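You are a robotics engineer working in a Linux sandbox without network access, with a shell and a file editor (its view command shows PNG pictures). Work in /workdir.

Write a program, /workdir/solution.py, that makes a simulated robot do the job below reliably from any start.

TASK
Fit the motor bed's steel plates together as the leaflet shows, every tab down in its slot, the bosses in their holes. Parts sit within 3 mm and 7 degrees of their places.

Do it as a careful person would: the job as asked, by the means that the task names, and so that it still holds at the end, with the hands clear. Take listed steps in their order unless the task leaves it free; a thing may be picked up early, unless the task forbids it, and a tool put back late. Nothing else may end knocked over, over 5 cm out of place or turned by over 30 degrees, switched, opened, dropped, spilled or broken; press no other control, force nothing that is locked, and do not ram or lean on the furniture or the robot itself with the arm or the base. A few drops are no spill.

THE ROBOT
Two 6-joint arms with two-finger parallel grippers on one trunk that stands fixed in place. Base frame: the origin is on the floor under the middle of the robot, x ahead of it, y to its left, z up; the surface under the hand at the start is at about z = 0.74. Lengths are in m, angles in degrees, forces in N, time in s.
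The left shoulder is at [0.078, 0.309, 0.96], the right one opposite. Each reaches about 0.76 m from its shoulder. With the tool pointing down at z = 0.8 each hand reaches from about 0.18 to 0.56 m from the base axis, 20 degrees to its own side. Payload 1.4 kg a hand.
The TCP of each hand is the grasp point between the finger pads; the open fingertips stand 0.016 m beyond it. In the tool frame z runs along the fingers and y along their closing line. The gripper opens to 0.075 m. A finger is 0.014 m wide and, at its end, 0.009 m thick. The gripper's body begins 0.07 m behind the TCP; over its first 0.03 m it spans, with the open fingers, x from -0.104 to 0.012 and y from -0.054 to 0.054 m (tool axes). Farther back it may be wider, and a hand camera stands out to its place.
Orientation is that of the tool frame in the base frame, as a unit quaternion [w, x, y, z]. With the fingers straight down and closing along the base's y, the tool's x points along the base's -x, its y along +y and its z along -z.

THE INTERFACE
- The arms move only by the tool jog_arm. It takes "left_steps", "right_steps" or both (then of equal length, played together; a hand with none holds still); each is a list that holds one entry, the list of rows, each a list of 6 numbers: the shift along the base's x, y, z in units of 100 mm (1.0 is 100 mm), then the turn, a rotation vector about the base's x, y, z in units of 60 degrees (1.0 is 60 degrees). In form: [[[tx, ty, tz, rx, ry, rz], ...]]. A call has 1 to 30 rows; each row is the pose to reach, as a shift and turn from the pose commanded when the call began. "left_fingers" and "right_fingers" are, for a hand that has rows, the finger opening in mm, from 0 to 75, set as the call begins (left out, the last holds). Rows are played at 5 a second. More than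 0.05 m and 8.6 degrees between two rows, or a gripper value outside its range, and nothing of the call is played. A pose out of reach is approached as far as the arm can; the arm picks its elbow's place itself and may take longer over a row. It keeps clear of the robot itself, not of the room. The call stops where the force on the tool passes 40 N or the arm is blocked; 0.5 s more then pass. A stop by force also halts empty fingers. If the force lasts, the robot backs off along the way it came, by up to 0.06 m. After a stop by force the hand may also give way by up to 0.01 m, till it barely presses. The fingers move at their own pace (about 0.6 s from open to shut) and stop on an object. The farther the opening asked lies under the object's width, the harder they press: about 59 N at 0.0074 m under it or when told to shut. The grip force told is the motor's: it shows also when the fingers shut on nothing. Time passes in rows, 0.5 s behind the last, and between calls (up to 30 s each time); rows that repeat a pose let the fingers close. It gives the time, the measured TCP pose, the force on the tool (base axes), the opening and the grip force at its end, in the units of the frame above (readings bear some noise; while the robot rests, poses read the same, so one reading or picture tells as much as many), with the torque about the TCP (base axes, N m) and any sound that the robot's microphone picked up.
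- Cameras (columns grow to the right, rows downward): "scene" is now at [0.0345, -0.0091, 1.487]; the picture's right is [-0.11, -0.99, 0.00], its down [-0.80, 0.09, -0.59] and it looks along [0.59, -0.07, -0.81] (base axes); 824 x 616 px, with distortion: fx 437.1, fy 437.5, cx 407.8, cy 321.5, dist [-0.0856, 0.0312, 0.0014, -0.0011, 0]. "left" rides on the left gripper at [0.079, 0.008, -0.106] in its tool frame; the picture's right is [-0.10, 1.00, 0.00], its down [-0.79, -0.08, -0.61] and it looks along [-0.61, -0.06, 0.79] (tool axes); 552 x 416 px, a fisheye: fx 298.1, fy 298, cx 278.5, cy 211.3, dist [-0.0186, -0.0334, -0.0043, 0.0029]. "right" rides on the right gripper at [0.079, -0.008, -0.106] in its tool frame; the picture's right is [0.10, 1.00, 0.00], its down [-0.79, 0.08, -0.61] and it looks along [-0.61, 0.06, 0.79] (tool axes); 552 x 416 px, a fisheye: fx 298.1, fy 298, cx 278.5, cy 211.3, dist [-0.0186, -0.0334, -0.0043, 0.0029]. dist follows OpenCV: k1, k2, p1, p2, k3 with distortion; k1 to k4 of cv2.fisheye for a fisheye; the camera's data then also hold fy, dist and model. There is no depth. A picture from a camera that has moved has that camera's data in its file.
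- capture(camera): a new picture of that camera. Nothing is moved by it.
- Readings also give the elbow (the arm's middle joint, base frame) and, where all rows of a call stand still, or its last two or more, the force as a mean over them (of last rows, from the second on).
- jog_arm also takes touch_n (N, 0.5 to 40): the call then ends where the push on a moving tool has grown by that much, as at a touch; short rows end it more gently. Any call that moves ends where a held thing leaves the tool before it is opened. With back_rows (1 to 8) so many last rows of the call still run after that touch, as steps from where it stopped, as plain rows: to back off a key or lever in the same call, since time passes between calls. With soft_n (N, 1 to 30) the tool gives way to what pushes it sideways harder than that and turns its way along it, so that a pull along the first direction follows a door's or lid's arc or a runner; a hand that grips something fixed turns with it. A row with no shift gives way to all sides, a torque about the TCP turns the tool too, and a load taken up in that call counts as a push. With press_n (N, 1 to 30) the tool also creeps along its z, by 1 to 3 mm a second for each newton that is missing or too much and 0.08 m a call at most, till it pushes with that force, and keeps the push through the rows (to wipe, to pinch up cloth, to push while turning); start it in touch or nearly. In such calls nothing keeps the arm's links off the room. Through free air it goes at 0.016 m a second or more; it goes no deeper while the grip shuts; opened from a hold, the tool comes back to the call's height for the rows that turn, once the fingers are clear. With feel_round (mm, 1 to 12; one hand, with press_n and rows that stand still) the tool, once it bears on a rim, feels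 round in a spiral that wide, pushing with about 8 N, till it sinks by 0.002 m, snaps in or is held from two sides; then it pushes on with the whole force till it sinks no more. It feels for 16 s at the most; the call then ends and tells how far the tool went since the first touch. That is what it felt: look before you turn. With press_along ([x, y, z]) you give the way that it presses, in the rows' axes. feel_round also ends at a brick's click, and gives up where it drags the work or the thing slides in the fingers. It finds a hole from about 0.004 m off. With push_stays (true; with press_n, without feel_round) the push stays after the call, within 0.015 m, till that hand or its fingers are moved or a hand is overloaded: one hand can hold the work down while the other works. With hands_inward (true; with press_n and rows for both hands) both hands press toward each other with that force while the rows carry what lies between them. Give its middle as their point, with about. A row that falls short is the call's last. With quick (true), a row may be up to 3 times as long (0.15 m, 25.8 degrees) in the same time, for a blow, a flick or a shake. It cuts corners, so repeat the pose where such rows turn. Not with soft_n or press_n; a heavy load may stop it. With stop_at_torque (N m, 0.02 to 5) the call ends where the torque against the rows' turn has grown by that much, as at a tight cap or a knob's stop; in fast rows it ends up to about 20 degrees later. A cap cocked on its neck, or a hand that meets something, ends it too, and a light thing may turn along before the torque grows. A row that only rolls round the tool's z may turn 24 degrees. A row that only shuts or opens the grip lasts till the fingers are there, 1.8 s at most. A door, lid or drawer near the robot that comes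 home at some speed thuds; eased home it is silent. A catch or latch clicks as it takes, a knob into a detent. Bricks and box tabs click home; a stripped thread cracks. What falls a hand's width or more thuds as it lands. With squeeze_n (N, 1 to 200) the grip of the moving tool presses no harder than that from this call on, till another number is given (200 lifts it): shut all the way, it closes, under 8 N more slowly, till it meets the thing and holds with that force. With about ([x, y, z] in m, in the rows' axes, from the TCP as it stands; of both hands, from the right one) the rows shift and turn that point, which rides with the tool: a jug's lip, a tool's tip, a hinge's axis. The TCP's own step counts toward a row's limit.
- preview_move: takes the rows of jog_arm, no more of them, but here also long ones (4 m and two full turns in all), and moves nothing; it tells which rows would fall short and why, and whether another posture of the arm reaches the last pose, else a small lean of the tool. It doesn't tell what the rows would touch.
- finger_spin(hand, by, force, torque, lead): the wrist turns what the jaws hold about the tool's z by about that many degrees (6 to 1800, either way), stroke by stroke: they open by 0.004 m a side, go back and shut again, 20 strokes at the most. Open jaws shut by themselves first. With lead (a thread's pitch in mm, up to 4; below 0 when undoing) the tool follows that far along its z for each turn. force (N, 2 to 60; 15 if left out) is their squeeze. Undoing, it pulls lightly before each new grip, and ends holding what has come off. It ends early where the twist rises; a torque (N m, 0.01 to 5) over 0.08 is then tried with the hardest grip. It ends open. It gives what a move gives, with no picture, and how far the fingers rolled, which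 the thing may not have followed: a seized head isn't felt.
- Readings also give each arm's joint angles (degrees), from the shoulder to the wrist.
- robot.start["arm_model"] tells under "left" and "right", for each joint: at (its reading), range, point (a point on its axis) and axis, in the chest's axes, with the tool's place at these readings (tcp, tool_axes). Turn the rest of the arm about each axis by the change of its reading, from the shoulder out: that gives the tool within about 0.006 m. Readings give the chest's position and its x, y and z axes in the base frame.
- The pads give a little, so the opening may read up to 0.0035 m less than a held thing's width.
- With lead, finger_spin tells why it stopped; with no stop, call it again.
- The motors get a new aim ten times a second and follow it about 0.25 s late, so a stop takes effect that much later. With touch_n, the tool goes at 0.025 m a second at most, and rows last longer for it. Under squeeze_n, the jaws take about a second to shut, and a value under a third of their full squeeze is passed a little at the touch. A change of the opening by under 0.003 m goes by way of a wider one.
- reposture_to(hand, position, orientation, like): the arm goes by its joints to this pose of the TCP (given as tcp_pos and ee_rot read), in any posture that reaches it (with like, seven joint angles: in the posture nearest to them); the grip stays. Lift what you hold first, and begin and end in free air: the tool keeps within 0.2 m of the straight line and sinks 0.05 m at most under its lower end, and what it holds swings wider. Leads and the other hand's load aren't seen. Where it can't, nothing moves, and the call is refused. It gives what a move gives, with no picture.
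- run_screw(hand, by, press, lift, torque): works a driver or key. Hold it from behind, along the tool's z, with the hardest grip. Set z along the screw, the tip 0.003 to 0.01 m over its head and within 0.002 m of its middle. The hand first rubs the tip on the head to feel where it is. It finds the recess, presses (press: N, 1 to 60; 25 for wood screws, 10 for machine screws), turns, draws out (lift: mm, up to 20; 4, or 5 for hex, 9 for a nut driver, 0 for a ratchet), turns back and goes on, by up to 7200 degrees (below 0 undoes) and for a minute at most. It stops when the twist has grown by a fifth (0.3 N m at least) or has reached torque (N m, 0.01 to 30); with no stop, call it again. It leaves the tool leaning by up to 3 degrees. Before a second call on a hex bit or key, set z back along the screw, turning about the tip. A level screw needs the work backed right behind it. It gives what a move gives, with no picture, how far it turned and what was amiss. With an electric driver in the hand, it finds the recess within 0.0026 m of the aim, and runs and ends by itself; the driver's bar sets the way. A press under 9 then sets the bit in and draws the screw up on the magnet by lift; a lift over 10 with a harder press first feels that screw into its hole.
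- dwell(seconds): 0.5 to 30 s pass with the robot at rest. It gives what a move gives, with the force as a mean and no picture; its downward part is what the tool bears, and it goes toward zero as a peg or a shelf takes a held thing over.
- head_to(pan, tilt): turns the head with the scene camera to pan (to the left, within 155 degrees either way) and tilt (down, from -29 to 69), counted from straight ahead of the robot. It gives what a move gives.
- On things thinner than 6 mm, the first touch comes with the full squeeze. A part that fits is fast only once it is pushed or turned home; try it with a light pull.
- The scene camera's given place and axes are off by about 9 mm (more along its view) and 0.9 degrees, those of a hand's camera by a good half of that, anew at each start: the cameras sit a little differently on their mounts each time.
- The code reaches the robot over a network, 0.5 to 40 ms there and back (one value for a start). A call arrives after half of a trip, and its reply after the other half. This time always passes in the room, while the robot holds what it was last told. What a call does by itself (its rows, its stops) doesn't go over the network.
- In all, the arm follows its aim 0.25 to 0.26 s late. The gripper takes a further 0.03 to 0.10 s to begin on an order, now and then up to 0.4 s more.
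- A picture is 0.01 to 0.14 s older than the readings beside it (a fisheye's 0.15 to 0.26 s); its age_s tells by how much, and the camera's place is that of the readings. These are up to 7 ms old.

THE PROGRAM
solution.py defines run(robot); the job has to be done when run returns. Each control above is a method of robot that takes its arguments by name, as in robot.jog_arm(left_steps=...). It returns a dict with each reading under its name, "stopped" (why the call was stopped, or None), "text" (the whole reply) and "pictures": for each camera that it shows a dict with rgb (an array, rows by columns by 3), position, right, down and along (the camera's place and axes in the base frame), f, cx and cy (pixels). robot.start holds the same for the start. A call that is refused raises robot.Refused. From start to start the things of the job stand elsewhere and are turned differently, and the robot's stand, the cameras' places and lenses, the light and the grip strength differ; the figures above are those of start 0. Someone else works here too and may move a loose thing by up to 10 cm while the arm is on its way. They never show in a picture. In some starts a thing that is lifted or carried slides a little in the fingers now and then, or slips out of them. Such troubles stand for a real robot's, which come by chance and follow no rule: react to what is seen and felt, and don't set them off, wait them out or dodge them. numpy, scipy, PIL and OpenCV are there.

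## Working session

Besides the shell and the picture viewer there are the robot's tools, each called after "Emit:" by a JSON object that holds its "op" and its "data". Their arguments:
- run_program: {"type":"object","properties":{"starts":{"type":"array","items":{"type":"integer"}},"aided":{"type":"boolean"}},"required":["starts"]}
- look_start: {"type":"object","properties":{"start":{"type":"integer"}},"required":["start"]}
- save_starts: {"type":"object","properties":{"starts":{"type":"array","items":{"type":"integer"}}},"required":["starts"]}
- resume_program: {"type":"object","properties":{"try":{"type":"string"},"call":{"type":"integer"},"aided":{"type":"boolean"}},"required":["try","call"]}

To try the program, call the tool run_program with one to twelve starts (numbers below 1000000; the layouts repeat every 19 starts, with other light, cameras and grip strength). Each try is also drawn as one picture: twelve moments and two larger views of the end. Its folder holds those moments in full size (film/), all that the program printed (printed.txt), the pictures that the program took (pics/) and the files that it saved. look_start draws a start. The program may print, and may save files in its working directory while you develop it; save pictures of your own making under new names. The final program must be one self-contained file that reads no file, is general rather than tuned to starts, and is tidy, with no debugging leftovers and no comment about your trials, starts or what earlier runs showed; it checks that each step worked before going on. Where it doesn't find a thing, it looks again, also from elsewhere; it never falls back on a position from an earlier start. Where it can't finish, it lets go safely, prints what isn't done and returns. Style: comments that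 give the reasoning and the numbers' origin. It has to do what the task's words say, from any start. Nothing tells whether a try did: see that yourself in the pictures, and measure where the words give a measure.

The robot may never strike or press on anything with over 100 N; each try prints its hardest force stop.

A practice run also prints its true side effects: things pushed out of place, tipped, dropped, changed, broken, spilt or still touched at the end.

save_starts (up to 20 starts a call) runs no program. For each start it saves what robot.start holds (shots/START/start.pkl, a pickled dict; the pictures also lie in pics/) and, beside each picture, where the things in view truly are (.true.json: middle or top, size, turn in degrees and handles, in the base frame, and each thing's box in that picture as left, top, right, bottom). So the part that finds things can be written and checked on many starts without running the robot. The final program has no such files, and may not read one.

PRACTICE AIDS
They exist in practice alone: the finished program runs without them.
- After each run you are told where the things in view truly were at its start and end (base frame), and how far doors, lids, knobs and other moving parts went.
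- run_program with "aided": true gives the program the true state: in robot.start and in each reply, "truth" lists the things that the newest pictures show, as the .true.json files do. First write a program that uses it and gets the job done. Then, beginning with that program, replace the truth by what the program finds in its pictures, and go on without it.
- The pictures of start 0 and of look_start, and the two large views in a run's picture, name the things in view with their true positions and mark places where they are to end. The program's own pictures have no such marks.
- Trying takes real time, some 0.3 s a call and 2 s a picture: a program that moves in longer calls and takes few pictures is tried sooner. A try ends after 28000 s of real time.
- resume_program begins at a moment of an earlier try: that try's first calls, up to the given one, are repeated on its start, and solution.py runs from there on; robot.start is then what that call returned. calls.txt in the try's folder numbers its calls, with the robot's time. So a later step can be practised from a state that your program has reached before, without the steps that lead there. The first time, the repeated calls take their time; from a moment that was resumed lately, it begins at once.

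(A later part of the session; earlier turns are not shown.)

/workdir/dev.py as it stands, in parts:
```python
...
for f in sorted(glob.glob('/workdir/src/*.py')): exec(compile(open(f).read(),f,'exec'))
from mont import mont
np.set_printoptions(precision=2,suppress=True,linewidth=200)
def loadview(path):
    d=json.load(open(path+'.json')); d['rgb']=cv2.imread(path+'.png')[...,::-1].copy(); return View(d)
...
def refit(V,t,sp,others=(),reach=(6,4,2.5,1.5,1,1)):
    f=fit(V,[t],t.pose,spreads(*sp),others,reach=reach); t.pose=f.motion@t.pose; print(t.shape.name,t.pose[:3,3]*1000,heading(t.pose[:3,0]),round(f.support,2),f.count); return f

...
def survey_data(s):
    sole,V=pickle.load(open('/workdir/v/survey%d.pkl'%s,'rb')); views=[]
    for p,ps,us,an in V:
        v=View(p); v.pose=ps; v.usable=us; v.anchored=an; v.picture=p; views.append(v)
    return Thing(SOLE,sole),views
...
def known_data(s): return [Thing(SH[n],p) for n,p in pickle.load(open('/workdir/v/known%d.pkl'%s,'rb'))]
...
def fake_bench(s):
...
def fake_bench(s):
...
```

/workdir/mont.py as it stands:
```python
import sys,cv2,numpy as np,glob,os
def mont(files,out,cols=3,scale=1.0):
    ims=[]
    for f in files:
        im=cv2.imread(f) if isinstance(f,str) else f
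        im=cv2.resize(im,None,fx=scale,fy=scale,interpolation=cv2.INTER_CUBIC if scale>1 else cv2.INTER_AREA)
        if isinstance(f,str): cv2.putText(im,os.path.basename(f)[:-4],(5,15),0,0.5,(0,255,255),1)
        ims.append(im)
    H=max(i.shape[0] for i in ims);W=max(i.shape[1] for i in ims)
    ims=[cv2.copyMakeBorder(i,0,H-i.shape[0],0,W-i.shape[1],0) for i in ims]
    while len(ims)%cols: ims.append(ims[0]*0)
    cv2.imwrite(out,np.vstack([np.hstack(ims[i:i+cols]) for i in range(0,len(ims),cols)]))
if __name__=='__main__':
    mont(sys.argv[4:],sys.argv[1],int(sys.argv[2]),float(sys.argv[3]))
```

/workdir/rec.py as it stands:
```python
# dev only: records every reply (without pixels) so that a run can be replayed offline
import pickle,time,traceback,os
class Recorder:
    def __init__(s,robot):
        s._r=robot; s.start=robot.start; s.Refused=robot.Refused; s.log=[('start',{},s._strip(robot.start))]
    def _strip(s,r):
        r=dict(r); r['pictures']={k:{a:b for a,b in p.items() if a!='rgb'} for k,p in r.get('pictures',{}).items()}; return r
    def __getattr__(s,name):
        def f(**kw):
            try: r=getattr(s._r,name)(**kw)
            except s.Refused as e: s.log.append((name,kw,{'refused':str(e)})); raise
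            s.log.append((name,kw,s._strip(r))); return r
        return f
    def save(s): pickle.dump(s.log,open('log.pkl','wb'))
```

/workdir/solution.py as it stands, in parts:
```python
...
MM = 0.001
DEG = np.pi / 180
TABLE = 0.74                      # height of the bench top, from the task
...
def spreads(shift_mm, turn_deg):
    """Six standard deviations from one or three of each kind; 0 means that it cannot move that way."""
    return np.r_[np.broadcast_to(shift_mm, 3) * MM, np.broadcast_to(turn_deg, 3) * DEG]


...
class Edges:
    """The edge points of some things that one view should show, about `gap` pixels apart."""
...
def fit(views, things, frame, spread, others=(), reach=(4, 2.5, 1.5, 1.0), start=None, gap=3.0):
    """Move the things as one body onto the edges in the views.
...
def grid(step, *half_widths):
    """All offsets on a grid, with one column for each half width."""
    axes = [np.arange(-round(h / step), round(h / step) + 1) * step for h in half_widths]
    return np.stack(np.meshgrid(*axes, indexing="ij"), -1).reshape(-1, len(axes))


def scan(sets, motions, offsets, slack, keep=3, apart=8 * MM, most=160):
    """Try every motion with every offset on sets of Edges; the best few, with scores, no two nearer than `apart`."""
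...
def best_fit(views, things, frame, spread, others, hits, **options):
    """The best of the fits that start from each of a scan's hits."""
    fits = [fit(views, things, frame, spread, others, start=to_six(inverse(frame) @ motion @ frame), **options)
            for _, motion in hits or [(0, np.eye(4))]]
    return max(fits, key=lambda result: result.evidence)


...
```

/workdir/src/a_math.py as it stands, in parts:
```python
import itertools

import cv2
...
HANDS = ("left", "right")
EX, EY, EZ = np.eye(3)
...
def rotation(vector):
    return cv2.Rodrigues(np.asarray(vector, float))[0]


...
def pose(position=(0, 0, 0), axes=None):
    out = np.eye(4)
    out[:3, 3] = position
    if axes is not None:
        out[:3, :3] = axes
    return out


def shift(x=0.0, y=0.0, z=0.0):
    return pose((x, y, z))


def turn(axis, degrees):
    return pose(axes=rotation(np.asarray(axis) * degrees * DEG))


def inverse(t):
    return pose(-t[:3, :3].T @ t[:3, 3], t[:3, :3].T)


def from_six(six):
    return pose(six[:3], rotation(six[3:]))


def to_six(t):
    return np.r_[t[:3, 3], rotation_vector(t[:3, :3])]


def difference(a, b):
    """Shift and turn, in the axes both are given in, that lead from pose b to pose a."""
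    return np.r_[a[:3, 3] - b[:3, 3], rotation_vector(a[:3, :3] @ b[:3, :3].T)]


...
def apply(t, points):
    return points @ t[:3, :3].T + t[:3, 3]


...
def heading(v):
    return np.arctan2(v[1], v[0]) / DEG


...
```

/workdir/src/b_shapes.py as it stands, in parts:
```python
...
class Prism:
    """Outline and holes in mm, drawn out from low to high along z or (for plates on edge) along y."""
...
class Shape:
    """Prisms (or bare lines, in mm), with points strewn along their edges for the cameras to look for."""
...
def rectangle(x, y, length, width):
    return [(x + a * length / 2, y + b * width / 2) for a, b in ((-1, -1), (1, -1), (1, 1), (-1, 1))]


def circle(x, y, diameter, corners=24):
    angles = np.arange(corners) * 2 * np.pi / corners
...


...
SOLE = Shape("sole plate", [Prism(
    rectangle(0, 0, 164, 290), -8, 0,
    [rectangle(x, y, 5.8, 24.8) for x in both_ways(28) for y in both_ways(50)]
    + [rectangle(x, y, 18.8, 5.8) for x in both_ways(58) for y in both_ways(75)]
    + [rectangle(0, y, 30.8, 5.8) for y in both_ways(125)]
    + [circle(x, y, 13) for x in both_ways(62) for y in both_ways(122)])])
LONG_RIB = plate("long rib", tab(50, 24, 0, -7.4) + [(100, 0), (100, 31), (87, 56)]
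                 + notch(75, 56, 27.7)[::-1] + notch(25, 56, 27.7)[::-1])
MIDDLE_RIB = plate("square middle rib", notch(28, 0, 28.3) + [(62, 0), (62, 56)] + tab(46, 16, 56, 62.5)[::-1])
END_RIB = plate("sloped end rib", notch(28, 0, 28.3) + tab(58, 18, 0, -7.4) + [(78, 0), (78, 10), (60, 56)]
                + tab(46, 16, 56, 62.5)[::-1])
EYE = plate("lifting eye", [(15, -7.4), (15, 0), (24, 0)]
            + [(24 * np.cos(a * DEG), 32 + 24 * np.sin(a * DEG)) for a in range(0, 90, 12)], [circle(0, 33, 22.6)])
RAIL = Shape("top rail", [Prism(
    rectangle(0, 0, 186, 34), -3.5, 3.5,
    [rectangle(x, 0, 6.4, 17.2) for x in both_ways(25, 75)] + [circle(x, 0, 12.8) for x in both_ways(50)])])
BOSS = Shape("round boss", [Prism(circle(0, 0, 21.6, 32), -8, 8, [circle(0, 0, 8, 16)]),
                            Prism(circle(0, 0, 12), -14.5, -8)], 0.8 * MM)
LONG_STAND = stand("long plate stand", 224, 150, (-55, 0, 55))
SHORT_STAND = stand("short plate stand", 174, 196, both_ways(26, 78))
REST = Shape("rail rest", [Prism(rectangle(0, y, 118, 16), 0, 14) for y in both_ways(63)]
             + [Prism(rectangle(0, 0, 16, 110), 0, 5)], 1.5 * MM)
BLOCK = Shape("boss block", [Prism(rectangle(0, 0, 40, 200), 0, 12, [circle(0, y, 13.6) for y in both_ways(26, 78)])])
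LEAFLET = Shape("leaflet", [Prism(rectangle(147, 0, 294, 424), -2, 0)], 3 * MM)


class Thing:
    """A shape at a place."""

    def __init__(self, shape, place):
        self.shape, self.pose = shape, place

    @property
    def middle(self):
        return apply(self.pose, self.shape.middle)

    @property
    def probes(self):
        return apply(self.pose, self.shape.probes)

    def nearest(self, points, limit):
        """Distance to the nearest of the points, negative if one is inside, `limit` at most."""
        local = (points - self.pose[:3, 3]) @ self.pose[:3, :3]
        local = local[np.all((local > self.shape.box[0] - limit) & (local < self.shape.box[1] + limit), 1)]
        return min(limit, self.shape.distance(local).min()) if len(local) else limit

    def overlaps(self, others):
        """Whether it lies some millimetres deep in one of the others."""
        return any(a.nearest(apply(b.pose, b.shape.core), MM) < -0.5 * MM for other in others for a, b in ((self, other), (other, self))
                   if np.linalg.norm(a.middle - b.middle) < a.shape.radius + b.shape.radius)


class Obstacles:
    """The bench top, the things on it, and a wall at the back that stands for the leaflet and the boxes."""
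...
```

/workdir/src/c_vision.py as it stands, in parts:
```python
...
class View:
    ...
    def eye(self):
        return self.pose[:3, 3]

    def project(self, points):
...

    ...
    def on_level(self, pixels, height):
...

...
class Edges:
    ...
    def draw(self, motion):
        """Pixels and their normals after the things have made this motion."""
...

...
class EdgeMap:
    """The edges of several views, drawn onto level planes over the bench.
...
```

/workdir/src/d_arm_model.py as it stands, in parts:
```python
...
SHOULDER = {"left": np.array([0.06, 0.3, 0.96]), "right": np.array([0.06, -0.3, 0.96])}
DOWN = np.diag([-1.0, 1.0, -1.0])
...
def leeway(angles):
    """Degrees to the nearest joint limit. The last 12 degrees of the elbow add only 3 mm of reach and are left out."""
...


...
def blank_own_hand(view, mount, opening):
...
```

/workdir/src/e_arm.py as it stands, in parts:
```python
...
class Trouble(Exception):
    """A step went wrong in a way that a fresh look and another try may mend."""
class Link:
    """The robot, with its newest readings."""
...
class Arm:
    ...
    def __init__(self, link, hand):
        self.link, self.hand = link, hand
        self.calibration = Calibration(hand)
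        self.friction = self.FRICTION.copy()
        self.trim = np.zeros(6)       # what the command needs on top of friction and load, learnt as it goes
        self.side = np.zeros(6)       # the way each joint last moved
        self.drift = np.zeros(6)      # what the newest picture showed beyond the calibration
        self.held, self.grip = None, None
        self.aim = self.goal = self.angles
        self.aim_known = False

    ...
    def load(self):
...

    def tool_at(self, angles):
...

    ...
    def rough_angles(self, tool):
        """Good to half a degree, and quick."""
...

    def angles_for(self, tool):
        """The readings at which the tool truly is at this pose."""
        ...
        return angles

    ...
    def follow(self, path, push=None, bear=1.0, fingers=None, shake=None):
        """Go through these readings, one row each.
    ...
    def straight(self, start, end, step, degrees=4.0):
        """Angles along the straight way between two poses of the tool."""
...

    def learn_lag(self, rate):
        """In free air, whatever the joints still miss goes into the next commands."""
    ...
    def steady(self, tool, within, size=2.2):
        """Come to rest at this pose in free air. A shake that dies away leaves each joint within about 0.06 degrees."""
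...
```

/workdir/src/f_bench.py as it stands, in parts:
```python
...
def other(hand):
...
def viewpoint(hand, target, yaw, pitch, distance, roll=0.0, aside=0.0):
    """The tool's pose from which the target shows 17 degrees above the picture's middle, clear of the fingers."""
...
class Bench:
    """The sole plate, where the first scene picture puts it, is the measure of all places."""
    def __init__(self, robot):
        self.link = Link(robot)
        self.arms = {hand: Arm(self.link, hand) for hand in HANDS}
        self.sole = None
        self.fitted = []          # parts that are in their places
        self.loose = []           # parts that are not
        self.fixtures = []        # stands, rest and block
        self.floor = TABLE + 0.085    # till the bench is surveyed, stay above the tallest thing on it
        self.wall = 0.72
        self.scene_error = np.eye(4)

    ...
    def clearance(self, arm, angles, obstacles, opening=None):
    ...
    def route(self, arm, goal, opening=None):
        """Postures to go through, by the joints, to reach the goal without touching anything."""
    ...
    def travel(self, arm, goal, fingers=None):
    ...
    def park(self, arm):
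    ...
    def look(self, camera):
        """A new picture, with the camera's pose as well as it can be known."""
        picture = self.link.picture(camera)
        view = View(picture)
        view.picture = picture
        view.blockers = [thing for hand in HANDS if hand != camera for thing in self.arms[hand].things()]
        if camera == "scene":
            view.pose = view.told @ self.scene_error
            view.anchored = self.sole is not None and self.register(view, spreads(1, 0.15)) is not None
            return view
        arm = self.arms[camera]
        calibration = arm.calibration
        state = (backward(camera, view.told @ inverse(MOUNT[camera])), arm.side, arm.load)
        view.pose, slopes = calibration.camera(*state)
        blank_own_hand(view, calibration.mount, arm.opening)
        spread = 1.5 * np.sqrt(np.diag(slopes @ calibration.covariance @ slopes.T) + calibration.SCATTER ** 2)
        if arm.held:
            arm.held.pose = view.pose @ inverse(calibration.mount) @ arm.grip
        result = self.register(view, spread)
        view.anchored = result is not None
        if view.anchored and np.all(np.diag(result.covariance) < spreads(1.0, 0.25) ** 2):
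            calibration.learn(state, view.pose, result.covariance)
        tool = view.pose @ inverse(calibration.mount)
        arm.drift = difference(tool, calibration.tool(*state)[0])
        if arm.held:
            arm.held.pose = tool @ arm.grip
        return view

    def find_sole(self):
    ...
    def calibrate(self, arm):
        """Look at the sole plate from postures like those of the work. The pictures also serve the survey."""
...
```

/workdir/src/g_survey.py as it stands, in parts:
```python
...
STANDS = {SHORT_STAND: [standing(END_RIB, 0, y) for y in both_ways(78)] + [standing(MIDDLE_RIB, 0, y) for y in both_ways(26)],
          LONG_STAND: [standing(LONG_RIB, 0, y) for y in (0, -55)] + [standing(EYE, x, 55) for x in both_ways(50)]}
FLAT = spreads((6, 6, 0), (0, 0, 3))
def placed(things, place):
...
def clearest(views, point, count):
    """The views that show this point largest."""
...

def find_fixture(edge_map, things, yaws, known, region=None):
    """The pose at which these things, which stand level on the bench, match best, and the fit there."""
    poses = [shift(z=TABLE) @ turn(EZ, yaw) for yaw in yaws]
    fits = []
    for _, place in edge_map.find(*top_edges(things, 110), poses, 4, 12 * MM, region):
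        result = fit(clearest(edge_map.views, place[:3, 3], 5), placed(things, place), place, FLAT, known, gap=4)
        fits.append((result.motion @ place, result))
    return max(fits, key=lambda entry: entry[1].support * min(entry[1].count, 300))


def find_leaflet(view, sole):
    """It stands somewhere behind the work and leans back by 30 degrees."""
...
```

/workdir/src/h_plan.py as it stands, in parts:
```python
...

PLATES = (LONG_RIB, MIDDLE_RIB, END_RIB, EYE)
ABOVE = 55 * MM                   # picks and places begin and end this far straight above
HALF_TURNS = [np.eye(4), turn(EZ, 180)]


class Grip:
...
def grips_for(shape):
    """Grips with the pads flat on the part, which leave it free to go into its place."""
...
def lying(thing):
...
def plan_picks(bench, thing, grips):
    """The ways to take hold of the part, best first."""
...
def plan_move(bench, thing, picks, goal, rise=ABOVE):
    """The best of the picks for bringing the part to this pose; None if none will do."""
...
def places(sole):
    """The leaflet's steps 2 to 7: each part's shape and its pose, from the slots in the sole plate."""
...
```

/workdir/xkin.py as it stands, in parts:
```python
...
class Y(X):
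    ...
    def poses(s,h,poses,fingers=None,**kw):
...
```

```bash
cd /workdir && ls runs/013_start1 runs/013_start1/film | head -40; ls runs/011_start12/pics | head -30
```

```text
runs/013_start1:
calls.txt
film
film.png
log.pkl
pics
printed.txt
solution.py

runs/013_start1/film:
00_0s.png
01_23s.png
02_43s.png
03_68s.png
04_94s.png
05_127s.png
06_150s.png
07_193s.png
08_245s.png
09_304s.png
10_356s.png
11_438s.png
000_left.json
000_left.png
000_right.json
000_right.png
000_scene.json
000_scene.png
008_scene.json
008_scene.png
011_left.json
011_left.png
014_left.json
014_left.png
016_left.json
016_left.png
019_left.json
019_left.png
022_left.json
022_left.png
024_left.json
024_left.png
027_left.json
027_left.png
029_left.json
029_left.png
035_right.json
035_right.png
038_right.json
038_right.png
040_right.json
040_right.png
```

View /workdir/runs/013_start1/film.png

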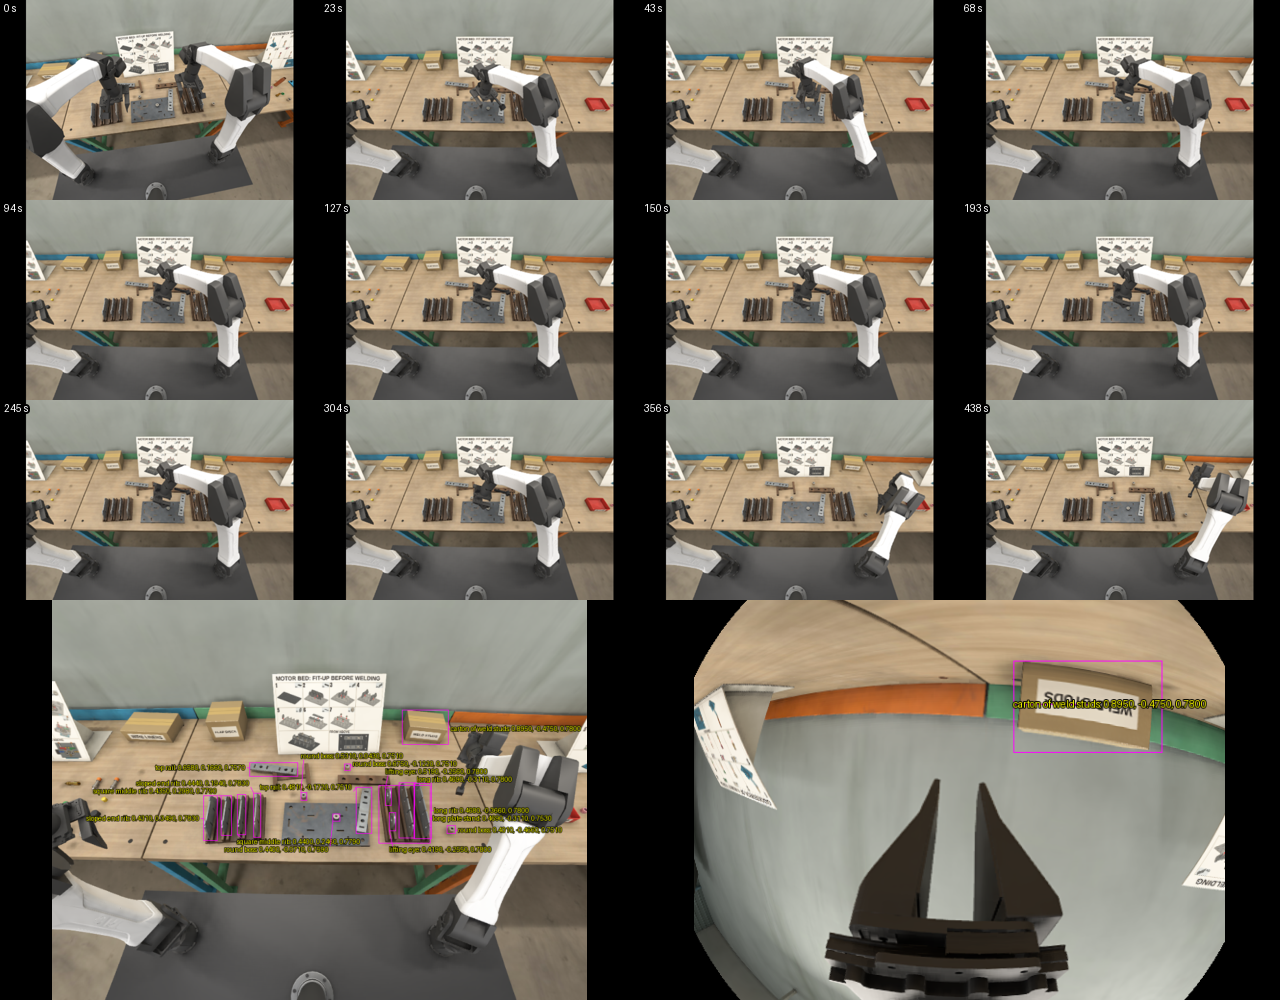

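```bash
cd /workdir && python3 - <<'E'
exec(open('dev.py').read())
v=loadview('runs/011_start12/pics/008_scene')
cv2.imwrite('v/a.png',v.rgb[380:,:,::-1])
g=v.rgb.astype(float).mean(2)
for col in (250,330,410,490,570):
    d=np.abs(np.diff(cv2.GaussianBlur(g,(0,0),1)[:,col])); rows=np.argsort(-d[400:560])[:4]+400
    print(col,[(int(r),v.on_level(np.array([col,r+.5]),0.893).round(3).tolist()) for r in rows[:2]])
print(v.project(np.array([[0.06,.3,.893],[0.06,-.3,.893],[0,0,.893]])))
E
```

```text
250 [(460, [0.15, 0.238, 0.893]), (412, [0.225, 0.254, 0.893])]
330 [(460, [0.152, 0.117, 0.893]), (461, [0.15, 0.116, 0.893])]
410 [(401, [0.245, -0.003, 0.893]), (436, [0.188, -0.003, 0.893])]
490 [(460, [0.152, -0.123, 0.893]), (459, [0.153, -0.124, 0.893])]
570 [(445, [0.172, -0.25, 0.893]), (459, [0.151, -0.246, 0.893])]
[[194.51 524.89]
 [620.09 524.72]
 [407.57 578.84]]
```

View /workdir/v/a.png

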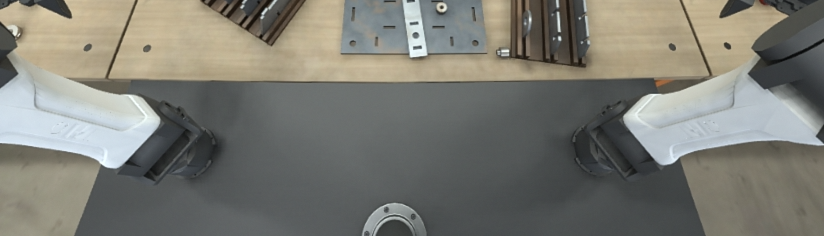

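```bash
cd /workdir && cat > t23.py <<'E'
exec(open('dev.py').read())
for s in map(int,sys.argv[1:]):
    sole,views=survey_data(s); t0=time.time(); L=find_leaflet(views[0],sole); known=[sole,L]; em=EdgeMap(views,known); out=[]; K=known_data(s)
    region=((.2,-.6),(L.pose[0,3]+.02,.6))
    for shape,yaws in [(SHORT_STAND,range(0,180,3)),(LONG_STAND,range(0,360,3)),(REST,range(0,180,3)),(BLOCK,range(0,180,3))]:
        things=[Thing(shape,np.eye(4))]+STANDS.get(shape,[])
        if shape is REST: em=EdgeMap(views,known)
        p,f=find_fixture(em,things,yaws,known,region); known+=placed(things,p); k=[t for t in K if t.shape is shape][0]
        out.append('%.1f %.0f %.2f/%d %.0fs'%(np.linalg.norm(p[:3,3]-k.pose[:3,3])*1000,(heading(p[:3,0])-heading(k.pose[:3,0]))%360,f.support,f.count,time.time()-t0))
    print(s,' | '.join(out),flush=True)
E
(python3 t23.py 0 1 2 3 4 5 6 7 8 9 > v/o1.txt &  python3 t23.py 10 11 12 13 14 15 16 17 18 > v/o2.txt; wait); cat v/o1.txt v/o2.txt
```

```text
0 0.1 180 0.65/2884 13s | 0.1 360 0.68/3713 28s | 0.7 0 0.82/1008 36s | 0.0 0 0.86/836 42s
1 0.0 360 0.70/3207 12s | 0.1 360 0.66/3409 30s | 1.0 360 0.75/927 40s | 0.0 360 0.89/785 47s
2 0.1 180 0.69/3232 14s | 0.0 0 0.65/2987 29s | 0.4 359 0.64/994 37s | 0.0 0 0.86/823 43s
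3 0.2 180 0.76/3411 10s | 0.0 0 0.73/3539 23s | 0.8 360 0.72/1095 30s | 0.0 0 0.91/827 41s
4 0.2 360 0.72/3339 20s | 0.1 360 0.69/3422 42s | 0.8 0 0.73/1028 51s | 0.0 0 0.90/816 59s
5 0.1 180 0.66/3395 13s | 0.2 360 0.62/3491 32s | 1.0 360 0.78/1036 41s | 0.0 0 0.82/807 49s
6 0.2 0 0.72/3420 14s | 0.0 0 0.66/3549 34s | 0.8 0 0.75/1042 44s | 0.0 0 0.88/818 51s
7 0.1 360 0.54/3678 12s | 0.0 0 0.65/3346 28s | 0.7 360 0.78/1009 36s | 0.0 0 0.88/817 41s
8 0.2 0 0.69/3093 11s | 0.1 0 0.67/3520 25s | 1.1 360 0.54/1140 33s | 0.0 0 0.88/826 44s
9 0.1 360 0.59/3323 22s | 0.1 360 0.62/3445 53s | 0.7 360 0.76/1084 68s | 0.0 360 0.73/798 78s
10 0.2 180 0.64/3478 13s | 0.0 0 0.67/3514 25s | 0.7 360 0.64/1089 31s | 0.0 0 0.86/825 36s
11 0.2 360 0.67/2887 12s | 0.0 0 0.70/3426 30s | 0.8 360 0.79/1089 38s | 0.0 0 0.91/825 46s
12 0.2 180 0.74/3059 13s | 0.0 360 0.71/3627 26s | 1.0 0 0.64/970 33s | 0.0 0 0.92/815 38s
13 0.2 180 0.63/2757 11s | 0.1 360 0.67/3520 26s | 0.7 360 0.77/1072 34s | 0.0 0 0.88/769 40s
14 0.0 360 0.57/3112 18s | 0.1 360 0.70/3519 42s | 0.5 360 0.67/1080 51s | 0.0 0 0.88/807 56s
15 0.3 360 0.59/3396 14s | 0.1 360 0.65/3506 31s | 0.6 360 0.76/1055 39s | 0.0 0 0.81/797 45s
16 0.2 360 0.66/3228 14s | 0.0 0 0.66/3524 35s | 0.6 360 0.78/982 44s | 0.1 180 0.78/792 52s
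17 0.1 360 0.63/2928 16s | 1.5 358 0.40/3517 32s | 0.5 360 0.65/996 39s | 0.0 360 0.89/813 44s
18 0.1 180 0.56/3295 11s | 0.1 360 0.61/3426 27s | 0.7 360 0.68/1010 35s | 0.0 0 0.71/654 41s
```

```bash
cd /workdir && python3 - <<'E'
import re
p='src/b_shapes.py'; s=open(p).read()
s=s.replace('''LEAFLET = Shape("leaflet", [Prism(rectangle(147, 0, 294, 424), -2, 0)], 3 * MM)
''','''LEAFLET = Shape("leaflet", [Prism(rectangle(147, 0, 294, 424), -2, 0)], 3 * MM)
DECK = Shape("robot's deck and mast", [Prism(rectangle(100, 0, 100, 810), 740, 882), Prism(circle(0, 0, 110, 12), 882, 1400)], 6 * MM)
''')
open(p,'w').write(s)
p='src/f_bench.py'; s=open(p).read()
s=s.replace("self.fixtures = []        # stands, rest and block","self.fixtures = [Thing(DECK, np.eye(4))]      # later also the leaflet, the stands, the rest and the block")
open(p,'w').write(s)
p='src/g_survey.py'; s=open(p).read()
s=s.replace('''        result = fit(clearest(edge_map.views, place[:3, 3], 5), placed(things, place), place, FLAT, known, gap=4)
        fits.append((result.motion @ place, result))
    return max(fits, key=lambda entry: entry[1].support * min(entry[1].count, 300))
''','''        result = fit(clearest(edge_map.views, place[:3, 3], 5), placed(things, place), place, FLAT, known,
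                     reach=(6, 4, 4, 2.5, 1.5, 1), gap=5)
        fits.append((result.motion @ place, result))
    return max(fits, key=lambda entry: entry[1].support * min(entry[1].count, 300))
''')
s=s.replace('''def find_fixture(edge_map, things, yaws, known, region=None):''','''def refit(views, thing, others, spread, search=0.0, frame=None):
    """Fit a thing near where it is believed to be, after a search that far to the sides, and move it there."""
    gap = 2 if thing.shape in (BOSS, EYE) else 3
    hits = scan([Edges(view, [thing], others, gap) for view in views], [np.eye(4)], grid(1.2 * MM, search, search, 0), 1.5,
                apart=3 * MM) if search else []
    result = best_fit(views, [thing], thing.pose if frame is None else frame, spread, others, [(0, np.eye(4))] + hits,
                      reach=(6, 4, 2.5, 1.5, 1, 1), gap=gap)
    thing.pose = result.motion @ thing.pose
    return result


def find_fixture(edge_map, things, yaws, known, region):''')
s+='''

def survey(bench):
    """Find everything on the bench, and learn on the way where the hands truly go."""
    for arm in bench.arms.values():
        bench.park(arm)
    views = [bench.find_sole()]
    for arm in bench.arms.values():
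        views += bench.calibrate(arm)
    leaflet = find_leaflet(views[0], bench.sole)
    bench.wall = leaflet.pose[0, 3] + 0.04
    region = ((0.16, -0.62), (bench.wall - 0.02, 0.62))
    known = [bench.sole, leaflet]
    for shape, turns in ((SHORT_STAND, 180), (LONG_STAND, 360), (REST, 180), (BLOCK, 180)):
        things = [Thing(shape, np.eye(4))] + STANDS.get(shape, [])
        place, result = find_fixture(EdgeMap(views, known), things, range(0, turns, 3), known, region)
        known += placed(things, place)
        trace(shape.name, place[:3, 3], result.support)  #DEV
    for thing in known:
        if thing.shape in PLATES:     # they lean in their grooves
            result = refit(clearest(views, thing.middle, 5), thing, known, spreads((4, 1, 0.3), (5, 0.2, 0.7)))
            trace(thing.shape.name, result.six * UNITS, result.support)  #DEV
    for finder, count in ((find_rails, 2), (find_bosses, 4)):
        found = finder(views, known, count, region)[:count]
        known += [thing for _, thing in found]
        trace(*[(t.shape.name, t.middle.round(3), round(m, 2)) for m, t in found])  #DEV
    bench.loose = [thing for thing in known if thing.shape in PARTS]
    bench.fixtures += [thing for thing in known[1:] if thing.shape not in PARTS]
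    bench.floor = TABLE
'''
open(p,'w').write(s)
p='src/h_plan.py'; s=open(p).read()
s=s.replace("PLATES = (LONG_RIB, MIDDLE_RIB, END_RIB, EYE)\n","")
open(p,'w').write(s)
p='src/b_shapes.py'; s=open(p).read()
s=s.replace('''

class Thing:''','''PLATES = (LONG_RIB, MIDDLE_RIB, END_RIB, EYE)
PARTS = (*PLATES, RAIL, BOSS)


class Thing:''',1)
open(p,'w').write(s)
E
cat > build.py <<'E'
import glob,sys
s=''.join(open(f).read() for f in sorted(glob.glob('/workdir/src/*.py')))
if len(sys.argv)==1: s=''.join(l for l in s.splitlines(True) if not l.rstrip().endswith('#DEV'))
for f in sys.argv[1:]: s+='\n\n'+open(f).read()
open('/workdir/solution.py','w').write(s); compile(s,'s','exec'); print(s.count('\n'),'lines')
E
cat >> rec.py <<'E'
UNITS=np.r_[[1000]*3,[1/DEG]*3]
np.set_printoptions(precision=2,suppress=True,linewidth=200)
_T={'r':None,'f':None}
def _fmt(w):
    if isinstance(w,(float,np.floating)): return '%.2f'%w
    if isinstance(w,np.ndarray): return '['+' '.join('%.2f'%x if np.abs(w).max()>0.9 or w.size!=3 else '%.3f'%x for x in w.ravel())+']'
    if isinstance(w,(tuple,list)): return '('+' '.join(map(_fmt,w))+')'
    return str(w)
def trace(*w):
    line=' '.join(map(_fmt,w))
    if _T['r'] is None: print(line); return
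    if _T['f'] is None: _T['f']=open('trace.txt','w')
    _T['f'].write('%d %s\n'%(len(_T['r'].log)-1,line)); _T['f'].flush()
E
sed -i 's/^from mont import mont/from mont import mont\nexec(open("\/workdir\/rec.py").read())/' dev.py; sed -n 1,12p runs/013_start1/calls.txt | cut -c1-200
```

```text
1 0.8 s reposture_to
2 5.5 s jog_arm
3 6.2 s reposture_to
4 10.1 s jog_arm
5 11.2 s head_to
6 11.2 s capture
7 22.8 s jog_arm
8 22.8 s capture
9 28.5 s jog_arm
10 28.5 s capture
11 32.7 s jog_arm
12 32.7 s capture
```

```bash
cd /workdir && python3 - <<'E'
p='src/f_bench.py'; s=open(p).read()
s=s.replace('''        blank_own_hand(view, calibration.mount, arm.opening)
''','''        blank_own_hand(view, calibration.mount, arm.opening)
        arm.newest_view = view
''')
open(p,'w').write(s)
p='src/e_arm.py'; s=open(p).read()
s=s.replace('''        self.held, self.grip = None, None
''','''        self.held, self.grip = None, None     # the part in the hand, and its pose in the tool's frame
        self.newest_view = None
''')
open(p,'w').write(s)
p='src/a_math.py'; s=open(p).read()
s=s.replace("import itertools\n","import copy\nimport itertools\n")
open(p,'w').write(s)
E
cat > src/i_handle.py <<'E'


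# --------------------------------------------------------------------------------------
# Taking parts up and putting them down.
# --------------------------------------------------------------------------------------

class Lost(Trouble):
    """A part is not where it was believed to be."""

    def __init__(self, thing):
        super().__init__(f"a {thing.shape.name} is not where it was")
        self.thing = thing


def level_frame(thing):
    return pose(thing.middle) @ turn(EZ, heading(thing.pose[:3, 1]) - 90)


def check_on(bench, views, thing, search=12 * MM):
    """Find a part again where it rests; how far it was from where it was believed to be."""
    before = Thing(thing.shape, thing.pose)
    spread = spreads((4, 4, 0.8), (1, 1, 8 * lying(thing)) if thing.shape is BOSS else (4, 0.7, 3))
    result = refit(views, thing, bench.things, spread, search, level_frame(thing))
    trace('check', thing.shape.name, result.six * UNITS, result.support, result.count)  #DEV
    if result.support < 0.35 or result.count < 25:
        thing.pose = before.pose
        raise Lost(thing)
    return np.linalg.norm(thing.probes - before.probes, axis=1).max()


def holds(arm, width):
    """The pads give, so the opening reads up to 3.5 mm too small; on a 5 mm plate it reads about 4.3 mm."""
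    return max(2 * MM, width - 4.5 * MM) < arm.opening < width + 2 * MM


def take(bench, thing, plan):
    arm, grip = plan.arm, plan.grip
    bench.park(bench.arms[other(arm.hand)])
    thing.pose = plan.start
    bench.travel(arm, arm.angles_for(shift(z=ABOVE) @ thing.pose @ grip.tool), fingers=grip.width + plan.spare)
    if check_on(bench, [bench.look(arm.hand)], thing) > 8 * MM:
        raise Trouble(f"a {thing.shape.name} has moved")
    target = thing.pose @ grip.tool
    for z, step in ((ABOVE - 12 * MM, 6 * MM), (0, 8 * MM)):
        arm.follow(arm.straight(arm.tool_at(arm.goal), shift(z=z) @ target, step))
        if z:
            arm.learn_lag(0.5)
    reached = arm.tool
    trace('take', arm.hand, thing.shape.name, 'miss', difference(reached, target) * UNITS)  #DEV
    arm.follow([arm.goal] * 3, fingers=0)
    if holds(arm, grip.width):
        # The pads centre the part; it can be off only along them.
        slip = to_six(inverse(reached) @ target) * [1, 0, 1, 0, 1, 0]
        arm.held, arm.grip = thing, from_six(slip) @ inverse(grip.tool)
        arm.follow(arm.straight(arm.tool_at(arm.goal), shift(z=ABOVE) @ target, 6 * MM))
    trace('width', arm.opening / MM)  #DEV
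    if not holds(arm, grip.width):
        raise Trouble(f"the {arm.hand} hand did not get hold of the {thing.shape.name}")


def let_go(bench, arm, rise=ABOVE):
    """Take the strain out of the arm first, or it would spring against the part as the fingers open."""
    thing, here = arm.held, arm.angles
    arm.follow([here] * 6, bear=0, shake=[1.4, 1.4, 1.2, 1, 0, 0])
    thing.pose = arm.tool @ arm.grip
    arm.follow([here] * 3, bear=0, fingers=arm.opening + 11 * MM, shake=[0] * 3)
    arm.held = None
    trace('let go, spring', difference(arm.tool, arm.tool_at(here)) * UNITS)  #DEV
    tool = arm.tool_at(here)
    arm.follow(arm.straight(tool, shift(z=rise) @ tool, 6 * MM))


def put_down(bench, arm, goal):
    thing, tool = arm.held, goal @ inverse(arm.grip)
    bench.travel(arm, arm.angles_for(shift(z=ABOVE) @ tool))
    arm.follow(arm.straight(arm.tool_at(arm.goal), shift(z=8 * MM) @ tool, 8 * MM))
    arm.learn_lag(0.5)
    arm.follow(arm.straight(arm.tool_at(arm.goal), shift(z=-5 * MM) @ tool, 2 * MM))
    let_go(bench, arm)
    thing.pose = shift(z=goal[2, 3] - thing.pose[2, 3]) @ thing.pose
    check_on(bench, [bench.look(arm.hand)], thing)


def free_spots(bench, thing):
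    """Poses on the bare bench, outside the sole plate, with room for the fingers; the handiest first."""
    obstacles = Obstacles([other for other in bench.things if other is not thing], bench.wall - 0.05, floor=0)
    spots = []
    for x, y in grid(0.02, 0.2, 0.56) + [bench.sole.pose[0, 3] + 0.13, 0]:
        way = np.array([x, y]) - SHOULDER[HANDS[int(y < 0)]][:2]
        for yaw in [heading(way), 0, 90] if thing.shape is RAIL else [0]:
            place = shift(x, y, TABLE - thing.shape.box[0, 2]) @ turn(EZ, yaw)
            # Nothing is laid nearer to the bench's edge than the sole plate lies.
            if apply(place, thing.shape.probes)[:, 0].min() > bench.sole.probes[:, 0].min():
                spots.append((abs(np.linalg.norm(way) - 0.4) + 0.2 * abs(y) + 0.0005 * abs(yaw - heading(way)) * (thing.shape is RAIL), place))
    for _, place in sorted(spots, key=lambda entry: entry[0]):
        if obstacles.clearance([Thing(thing.shape, place)], 28 * MM) >= 28 * MM:
            yield place


def set_aside(bench, thing):
    picks = plan_picks(bench, thing, grips_for(thing.shape))
    for spot in itertools.islice(free_spots(bench, thing), 200):
        plan = plan_move(bench, thing, picks, spot)
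        if plan and plan.cost < picks[0].cost + 4:
            trace('aside', thing.shape.name, spot[:3, 3], plan.arm.hand, plan.cost)  #DEV
            take(bench, thing, plan)
            put_down(bench, plan.arm, plan.goal)
            return
    raise Trouble(f"no way to set the {thing.shape.name} aside")
E
cat > src/j_fit.py <<'E'


# --------------------------------------------------------------------------------------
# Putting a held part into its place.
# --------------------------------------------------------------------------------------

# How high above its place a part first meets what it goes into.
ENTRY = {LONG_RIB: 7.4 * MM, MIDDLE_RIB: 56 * MM, END_RIB: 56 * MM, EYE: 7.4 * MM, RAIL: 6.5 * MM, BOSS: 6.5 * MM}


def watch(bench, arm, poses):
    """Bring the other hand's camera to where it sees most of the held part, which is to go through these poses."""
    watcher = bench.arms[other(arm.hand)]
    worker = [arm.things(arm.rough_angles(place @ inverse(arm.grip))) for place in poses]
    parts = [Thing(arm.held.shape, place) for place in poses]
    others = [thing for thing in bench.things if thing is not arm.held]
    obstacles = Obstacles(others + sum(worker, parts), bench.wall)
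    view, side = copy.copy(watcher.newest_view), 1 if watcher.hand == "right" else -1
    view.blockers, rated = worker[0], []
    for yaw, pitch in itertools.product(range(-15, 136, 15), (-5, -20, -35, -50)):
        for distance in (0.19, 0.22, 0.26, 0.31):
            tool = viewpoint(watcher.hand, parts[0].middle - [0, 0, 0.01], side * yaw, pitch, distance)
            angles = watcher.rough_angles(tool)
            if leeway(angles) > 6 and bench.clearance(watcher, angles, obstacles) > 22 * MM:
                view.pose = tool @ watcher.calibration.mount
                edges = Edges(view, parts[:1], others)
                # Edges that run along the part say nothing of where it is lengthwise.
                rated.append((np.sqrt(len(edges) * np.sum(np.abs(edges.tangents @ poses[0][:3, 0]) < 0.8)), tool, (yaw, pitch, distance)))
                break
    for score, tool, what in sorted(rated, key=lambda entry: -entry[0])[:8]:
        goal = watcher.angles_for(tool)
        if bench.route(watcher, goal):
            trace('watch', what, score)  #DEV
            bench.travel(watcher, goal)
            return
    raise Trouble("no place to watch from")


def measure_held(bench, arm, doubt):
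    """Where the part sits in the hand, from the hand's own camera, which sees it edge on, and the watching one."""
    views = [bench.look(hand) for hand in (arm.hand, other(arm.hand))]
    tool, spread = arm.tool, spreads((doubt / MM, 0.7, doubt / MM), (1, doubt / MM, 1))
    result = refit([view for view in views if view.anchored], arm.held, bench.things, spread, frame=tool)
    trace('held', [int(v.anchored) for v in views], result.six * UNITS, result.support, result.count, 'sd', np.sqrt(np.diag(result.covariance)) * UNITS, 'drift', arm.drift * UNITS)  #DEV
    show('held', views, [arm.held, bench.sole] + bench.fitted, bench.things)  #DEV
    if result.support < 0.3:
        raise Trouble(f"the {arm.held.shape.name} is not to be seen in the hand")
    arm.grip = inverse(tool) @ arm.held.pose


def offset(arm, goal):
    """Of the held part from its goal, in the goal's axes, by the joints' readings."""
    return to_six(inverse(goal) @ arm.tool @ arm.grip)


def press(arm, goal, poses, forces, shake=None):
    """Lead the part through poses and push with forces (N), both in the goal's frame, one of each a row."""
    back, foot = inverse(arm.grip), apply(arm.grip, EZ * arm.held.shape.box[0, 2])
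    arm.follow([arm.angles_for(goal @ place @ back) for place in poses], [(goal[:3, :3] @ force, foot) for force in forces],
               shake=None if shake is None else [shake] * (len(poses) - 1) + [0])
    trace('  press', np.array(forces[-1]), '->', offset(arm, goal) * UNITS)  #DEV


def ramp(start, end, count):
    return [np.array(start) + (np.array(end) - np.array(start)) * (i + 1) / count for i in range(count)]


def catch_slot(bench, arm, goal):
    """Get the tabs into their slots, which have 0.4 mm to spare a side and no lead-in.

    The plate leans, so that one edge of its tabs is lowest. That edge lands inside the slot, short of the far wall,
    and is dragged against the wall; there the rest of the tab has room and drops in.
    """
    shape = arm.held.shape
    inward = np.sign((SHOULDER[arm.hand] - goal[:3, 3]) @ goal[:3, :3]) * [shape is EYE, 1, 0]
    corner = (inward * [15, 2.5, 0] - [0, 0, 7.4]) * MM
    tilt = pose(axes=rotation(np.array([-6 * inward[1], 4 * inward[0], 0]) * DEG))

    def at(short, height):
        return pose(corner * [1, 1, 0] + inward * (0.4 * MM - short) + EZ * height) @ tilt @ pose(-corner)
    arm.steady(goal @ at(1.6 * MM, 2.5 * MM) @ inverse(arm.grip), 0.7 * MM)
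    trace('  hover want', to_six(at(1.6 * MM, 2.5 * MM)) * UNITS, 'read', offset(arm, goal) * UNITS)  #DEV
    measure_held(bench, arm, 0.5 * MM); trace('  seen', offset(arm, goal) * UNITS)  #DEV
    down, drag = -3.5 * EZ, 3.5 * inward
    press(arm, goal, [at(1.6 * MM, z) for z in ramp(2.5 * MM, 0, 3)] + [at(1.6 * MM, 0)] * 4, [0 * EZ] * 3 + ramp(0 * EZ, down, 4))
    press(arm, goal, [at(short, -0.5 * MM) for short in ramp(1.6 * MM, 0, 8)], ramp(down, down + drag, 8))
    for size in (0, 2.5, 4):
        if offset(arm, goal)[2] < 4 * MM:
            return True
        wiggle = [EX * size * np.sin(row * np.pi / 4) * (shape is LONG_RIB) for row in range(16)]
        press(arm, goal, [at(0, -MM)] * 16, [1.8 * down + drag + w for w in wiggle], shake=1.3)
    return offset(arm, goal)[2] < 4 * MM


def work_down(arm, goal):
    """Lower the part. Where it catches, push and waggle it, each time a little more; whether it got down."""
    stalls = 0
    while stalls < 5:
        start = offset(arm, goal)
        height = start[2]
        if stalls == 0:
            end = max(height - 16 * MM, -2 * MM)
            press(arm, goal, [from_six(six) for six in ramp(start * [0, 0, 1, 1, 1, 0], np.r_[0, 0, end, 0, 0, 0], 10)] + [shift(z=end)] * 2,
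                  [0 * EZ] * 12, shake=1.1)
        else:
            phases = np.arange(24) * np.pi / 6
            size = (stalls - 1) / 3
            press(arm, goal, [shift(z=height - 2 * MM) @ turn(EZ, 2.0 * size * np.sin(1.5 * a)) for a in phases],
                  [np.array([5 * size * np.sin(a), 5 * size * np.sin(2 * a), -6]) for a in phases], shake=1.3)
        now = offset(arm, goal)[2]
        if now < 1.0 * MM:
            return True
        stalls = 0 if height - now > (12 * MM if stalls == 0 else 2.5 * MM) else stalls + 1
    return False


def set_in(bench, arm, goal):
    thing = arm.held
    high = shift(z=ENTRY[thing.shape] + 10 * MM) @ goal
    bench.travel(arm, arm.angles_for(shift(z=25 * MM) @ high @ inverse(arm.grip)))
    watch(bench, arm, [high, goal, shift(z=ENTRY[thing.shape] + 50 * MM) @ goal])
    for attempt in range(3):
        arm.steady(high @ inverse(arm.grip), 2 * MM)
        measure_held(bench, arm, 2.5 * MM)
        trace('  high', offset(arm, goal) * UNITS)  #DEV
        if thing.shape in (LONG_RIB, EYE):
            caught = catch_slot(bench, arm, goal)
        else:
            arm.steady(shift(z=-7 * MM) @ high @ inverse(arm.grip), 0.7 * MM)
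            measure_held(bench, arm, 0.5 * MM); trace('  seen', offset(arm, goal) * UNITS)  #DEV
            caught = True
        if caught and work_down(arm, goal):
            break
        trace('  stuck'); measure_held(bench, arm, 2 * MM); trace('  seen', offset(arm, goal) * UNITS)  #DEV
        arm.follow(arm.straight(arm.tool, high @ inverse(arm.grip), 3 * MM))
    else:
        raise Trouble(f"the {thing.shape.name} does not go in")
    let_go(bench, arm, 45 * MM)
    thing.pose = goal
    views = [bench.look(hand) for hand in HANDS]
    result = refit(views, thing, bench.things, spreads((1, 1, 3), (3, 2, 1)))
    trace('FITTED', thing.shape.name, result.six * UNITS, result.support, result.count)  #DEV
    show('fitted', views, [thing], bench.things)  #DEV
    bench.loose.remove(thing)
    bench.fitted.append(thing)
E
cat > src/k_run.py <<'E'


def on_sole(bench, thing):
    return Obstacles([Thing(SOLE, shift(z=8 * MM) @ bench.sole.pose)], floor=0).clearance([thing]) < 3 * MM


def do_job(bench):
    for thing in sorted(bench.loose, key=lambda thing: -thing.middle[2]):
        if thing.shape in (RAIL, BOSS) and on_sole(bench, thing):
            set_aside(bench, thing)
    for place in places(bench.sole)[len(bench.fitted):]:
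        checkpoint(bench)  #DEV
        plans = [(plan_move(bench, thing, plan_picks(bench, thing, grips_for(thing.shape)), place.pose, ENTRY[thing.shape] + 35 * MM), thing)
                 for thing in bench.loose if thing.shape is place.shape]
        plan, thing = min((entry for entry in plans if entry[0]), key=lambda entry: entry[0].cost)
        trace('PLAN', thing.shape.name, plan.arm.hand, plan.cost, to_six(inverse(pose(axes=DOWN)) @ plan.grip.tool) * UNITS)  #DEV
        take(bench, thing, plan)
        set_in(bench, plan.arm, plan.goal)
E
cat >> rec.py <<'E'
def _overlay(view,things,others,scale=2):
    im=cv2.resize(view.rgb[...,::-1],None,fx=scale,fy=scale,interpolation=cv2.INTER_CUBIC); e=Edges(view,things,others,3.0)
    if len(e):
        _,px,n=e.draw(np.eye(4)); w,c=e.look(px,n,2); m=(c*np.exp(-0.5*(w/0.8)**2)).max(1)
        for p,g in zip(px,m): cv2.circle(im,tuple(int(round(v*8)) for v in ((p+0.5)*scale-0.5)),6,(0,255,0) if g>0.3 else (0,0,255),-1,cv2.LINE_AA,3)
    return im
def show(name,views,things,others):
    if _T['r'] is None: return
    ims=[]
    for v in views:
        im=_overlay(v,things,others); c=np.clip(v.project(things[0].middle).round().astype(int),(180,150),v.size-np.array([180,150]))*2
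        ims.append(im[c[1]-300:c[1]+300,c[0]-360:c[0]+360])
    cv2.imwrite('s%04d_%s.jpg'%(len(_T['r'].log)-1,name),np.hstack(ims),[1,88])
def _shapes(): return {s.name:s for s in (SOLE,LONG_RIB,MIDDLE_RIB,END_RIB,EYE,RAIL,BOSS,LONG_STAND,SHORT_STAND,REST,BLOCK,LEAFLET,DECK)}
class _P(pickle.Pickler):
    def persistent_id(s,o):
        if isinstance(o,Shape): return ('shape',o.name)
        if isinstance(o,Link): return ('link',)
    def reducer_override(s,o):
        if isinstance(o,type) and o.__name__ in ('Bench','Arm','Thing','View','Calibration'): return (str,('@'+o.__name__,))
        return NotImplemented
def _pack(o,memo):
    if id(o) in memo: return ('ref',memo[id(o)])
    if isinstance(o,Shape): return ('shape',o.name)
    if isinstance(o,Link): return ('link',)
    if isinstance(o,(Bench,Arm,Thing,View,Calibration)):
        memo[id(o)]=n=len(memo); d=dict(o.__dict__)
        if isinstance(o,View): d={k:d[k] for k in ('focal','centre','dist','fisheye','pose','size','usable')}
        return ('obj',n,type(o).__name__,{k:_pack(v,memo) for k,v in d.items()})
    if isinstance(o,dict): return ('dict',[(_pack(k,memo),_pack(v,memo)) for k,v in o.items()])
    if isinstance(o,(list,tuple,set)): return (type(o).__name__,[_pack(v,memo) for v in o])
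    return ('val',o)
def _unpack(p,link,memo):
    k=p[0]
    if k=='ref': return memo[p[1]]
    if k=='shape': return _shapes()[p[1]]
    if k=='link': return link
    if k=='obj':
        o=memo[p[1]]=object.__new__(globals()[p[2]]); o.__dict__.update({a:_unpack(v,link,memo) for a,v in p[3].items()}); return o
    if k=='dict': return {_unpack(a,link,memo):_unpack(v,link,memo) for a,v in p[1]}
    if k in('list','tuple','set'): return {'list':list,'tuple':tuple,'set':set}[k](_unpack(v,link,memo) for v in p[1])
    return p[1]
def checkpoint(bench):
    if _T['r'] is None: return
    n=len(_T['r'].log)-1+_T.get('base',0); trace('checkpoint',n,'t',bench.link.reading['time']); pickle.dump(_pack(bench,{}),open('cp%d.pkl'%n,'wb'))
def restore(path,robot):
    return _unpack(pickle.load(open(path,'rb')),Link(robot),{})
E
python3 - <<'E'
s=open('/workdir/rec.py').read()
a=s.index('class _P(pickle.Pickler)'); b=s.index('def _pack(')
open('/workdir/rec.py','w').write(s[:a]+s[b:])
E
cat > e7.py <<'E'
def run(robot):
    robot=Recorder(robot); _T['r']=robot
    try:
        if robot.start['time']>1:
            path,n=open('/workdir/v/resume.txt').read().split(); _T['base']=int(n); b=restore('/workdir/runs/%s/cp%s.pkl'%(path,n),robot)
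        else:
            b=Bench(robot); survey(b); checkpoint(b)
        do_job(b)
    except Exception: traceback.print_exc()
    finally: robot.save()
E
python3 build.py rec.py e7.py && python3 - <<'E'
exec(open('/workdir/dev.py').read())
b=fake_bench(8); t0=time.time()
for t in b.loose:
    if t.shape in (RAIL,BOSS) and on_sole(b,t):
        picks=plan_picks(b,t,grips_for(t.shape))
        for i,spot in enumerate(itertools.islice(free_spots(b,t),200)):
            p=plan_move(b,t,picks,spot)
            if p and p.cost<picks[0].cost+4: print(t.shape.name,i,spot[:3,3],heading(spot[:3,0]),p.cost,time.time()-t0); t.pose=p.goal; break
E
```

```text
1871 lines
top rail 0 [ 0.44 -0.44  0.74] -20.25211239618347 4.09562141707302 1.3969171047210693
round boss 0 [0.44 0.2  0.75] 0.0 -0.06954067510243916 2.374314308166504
```

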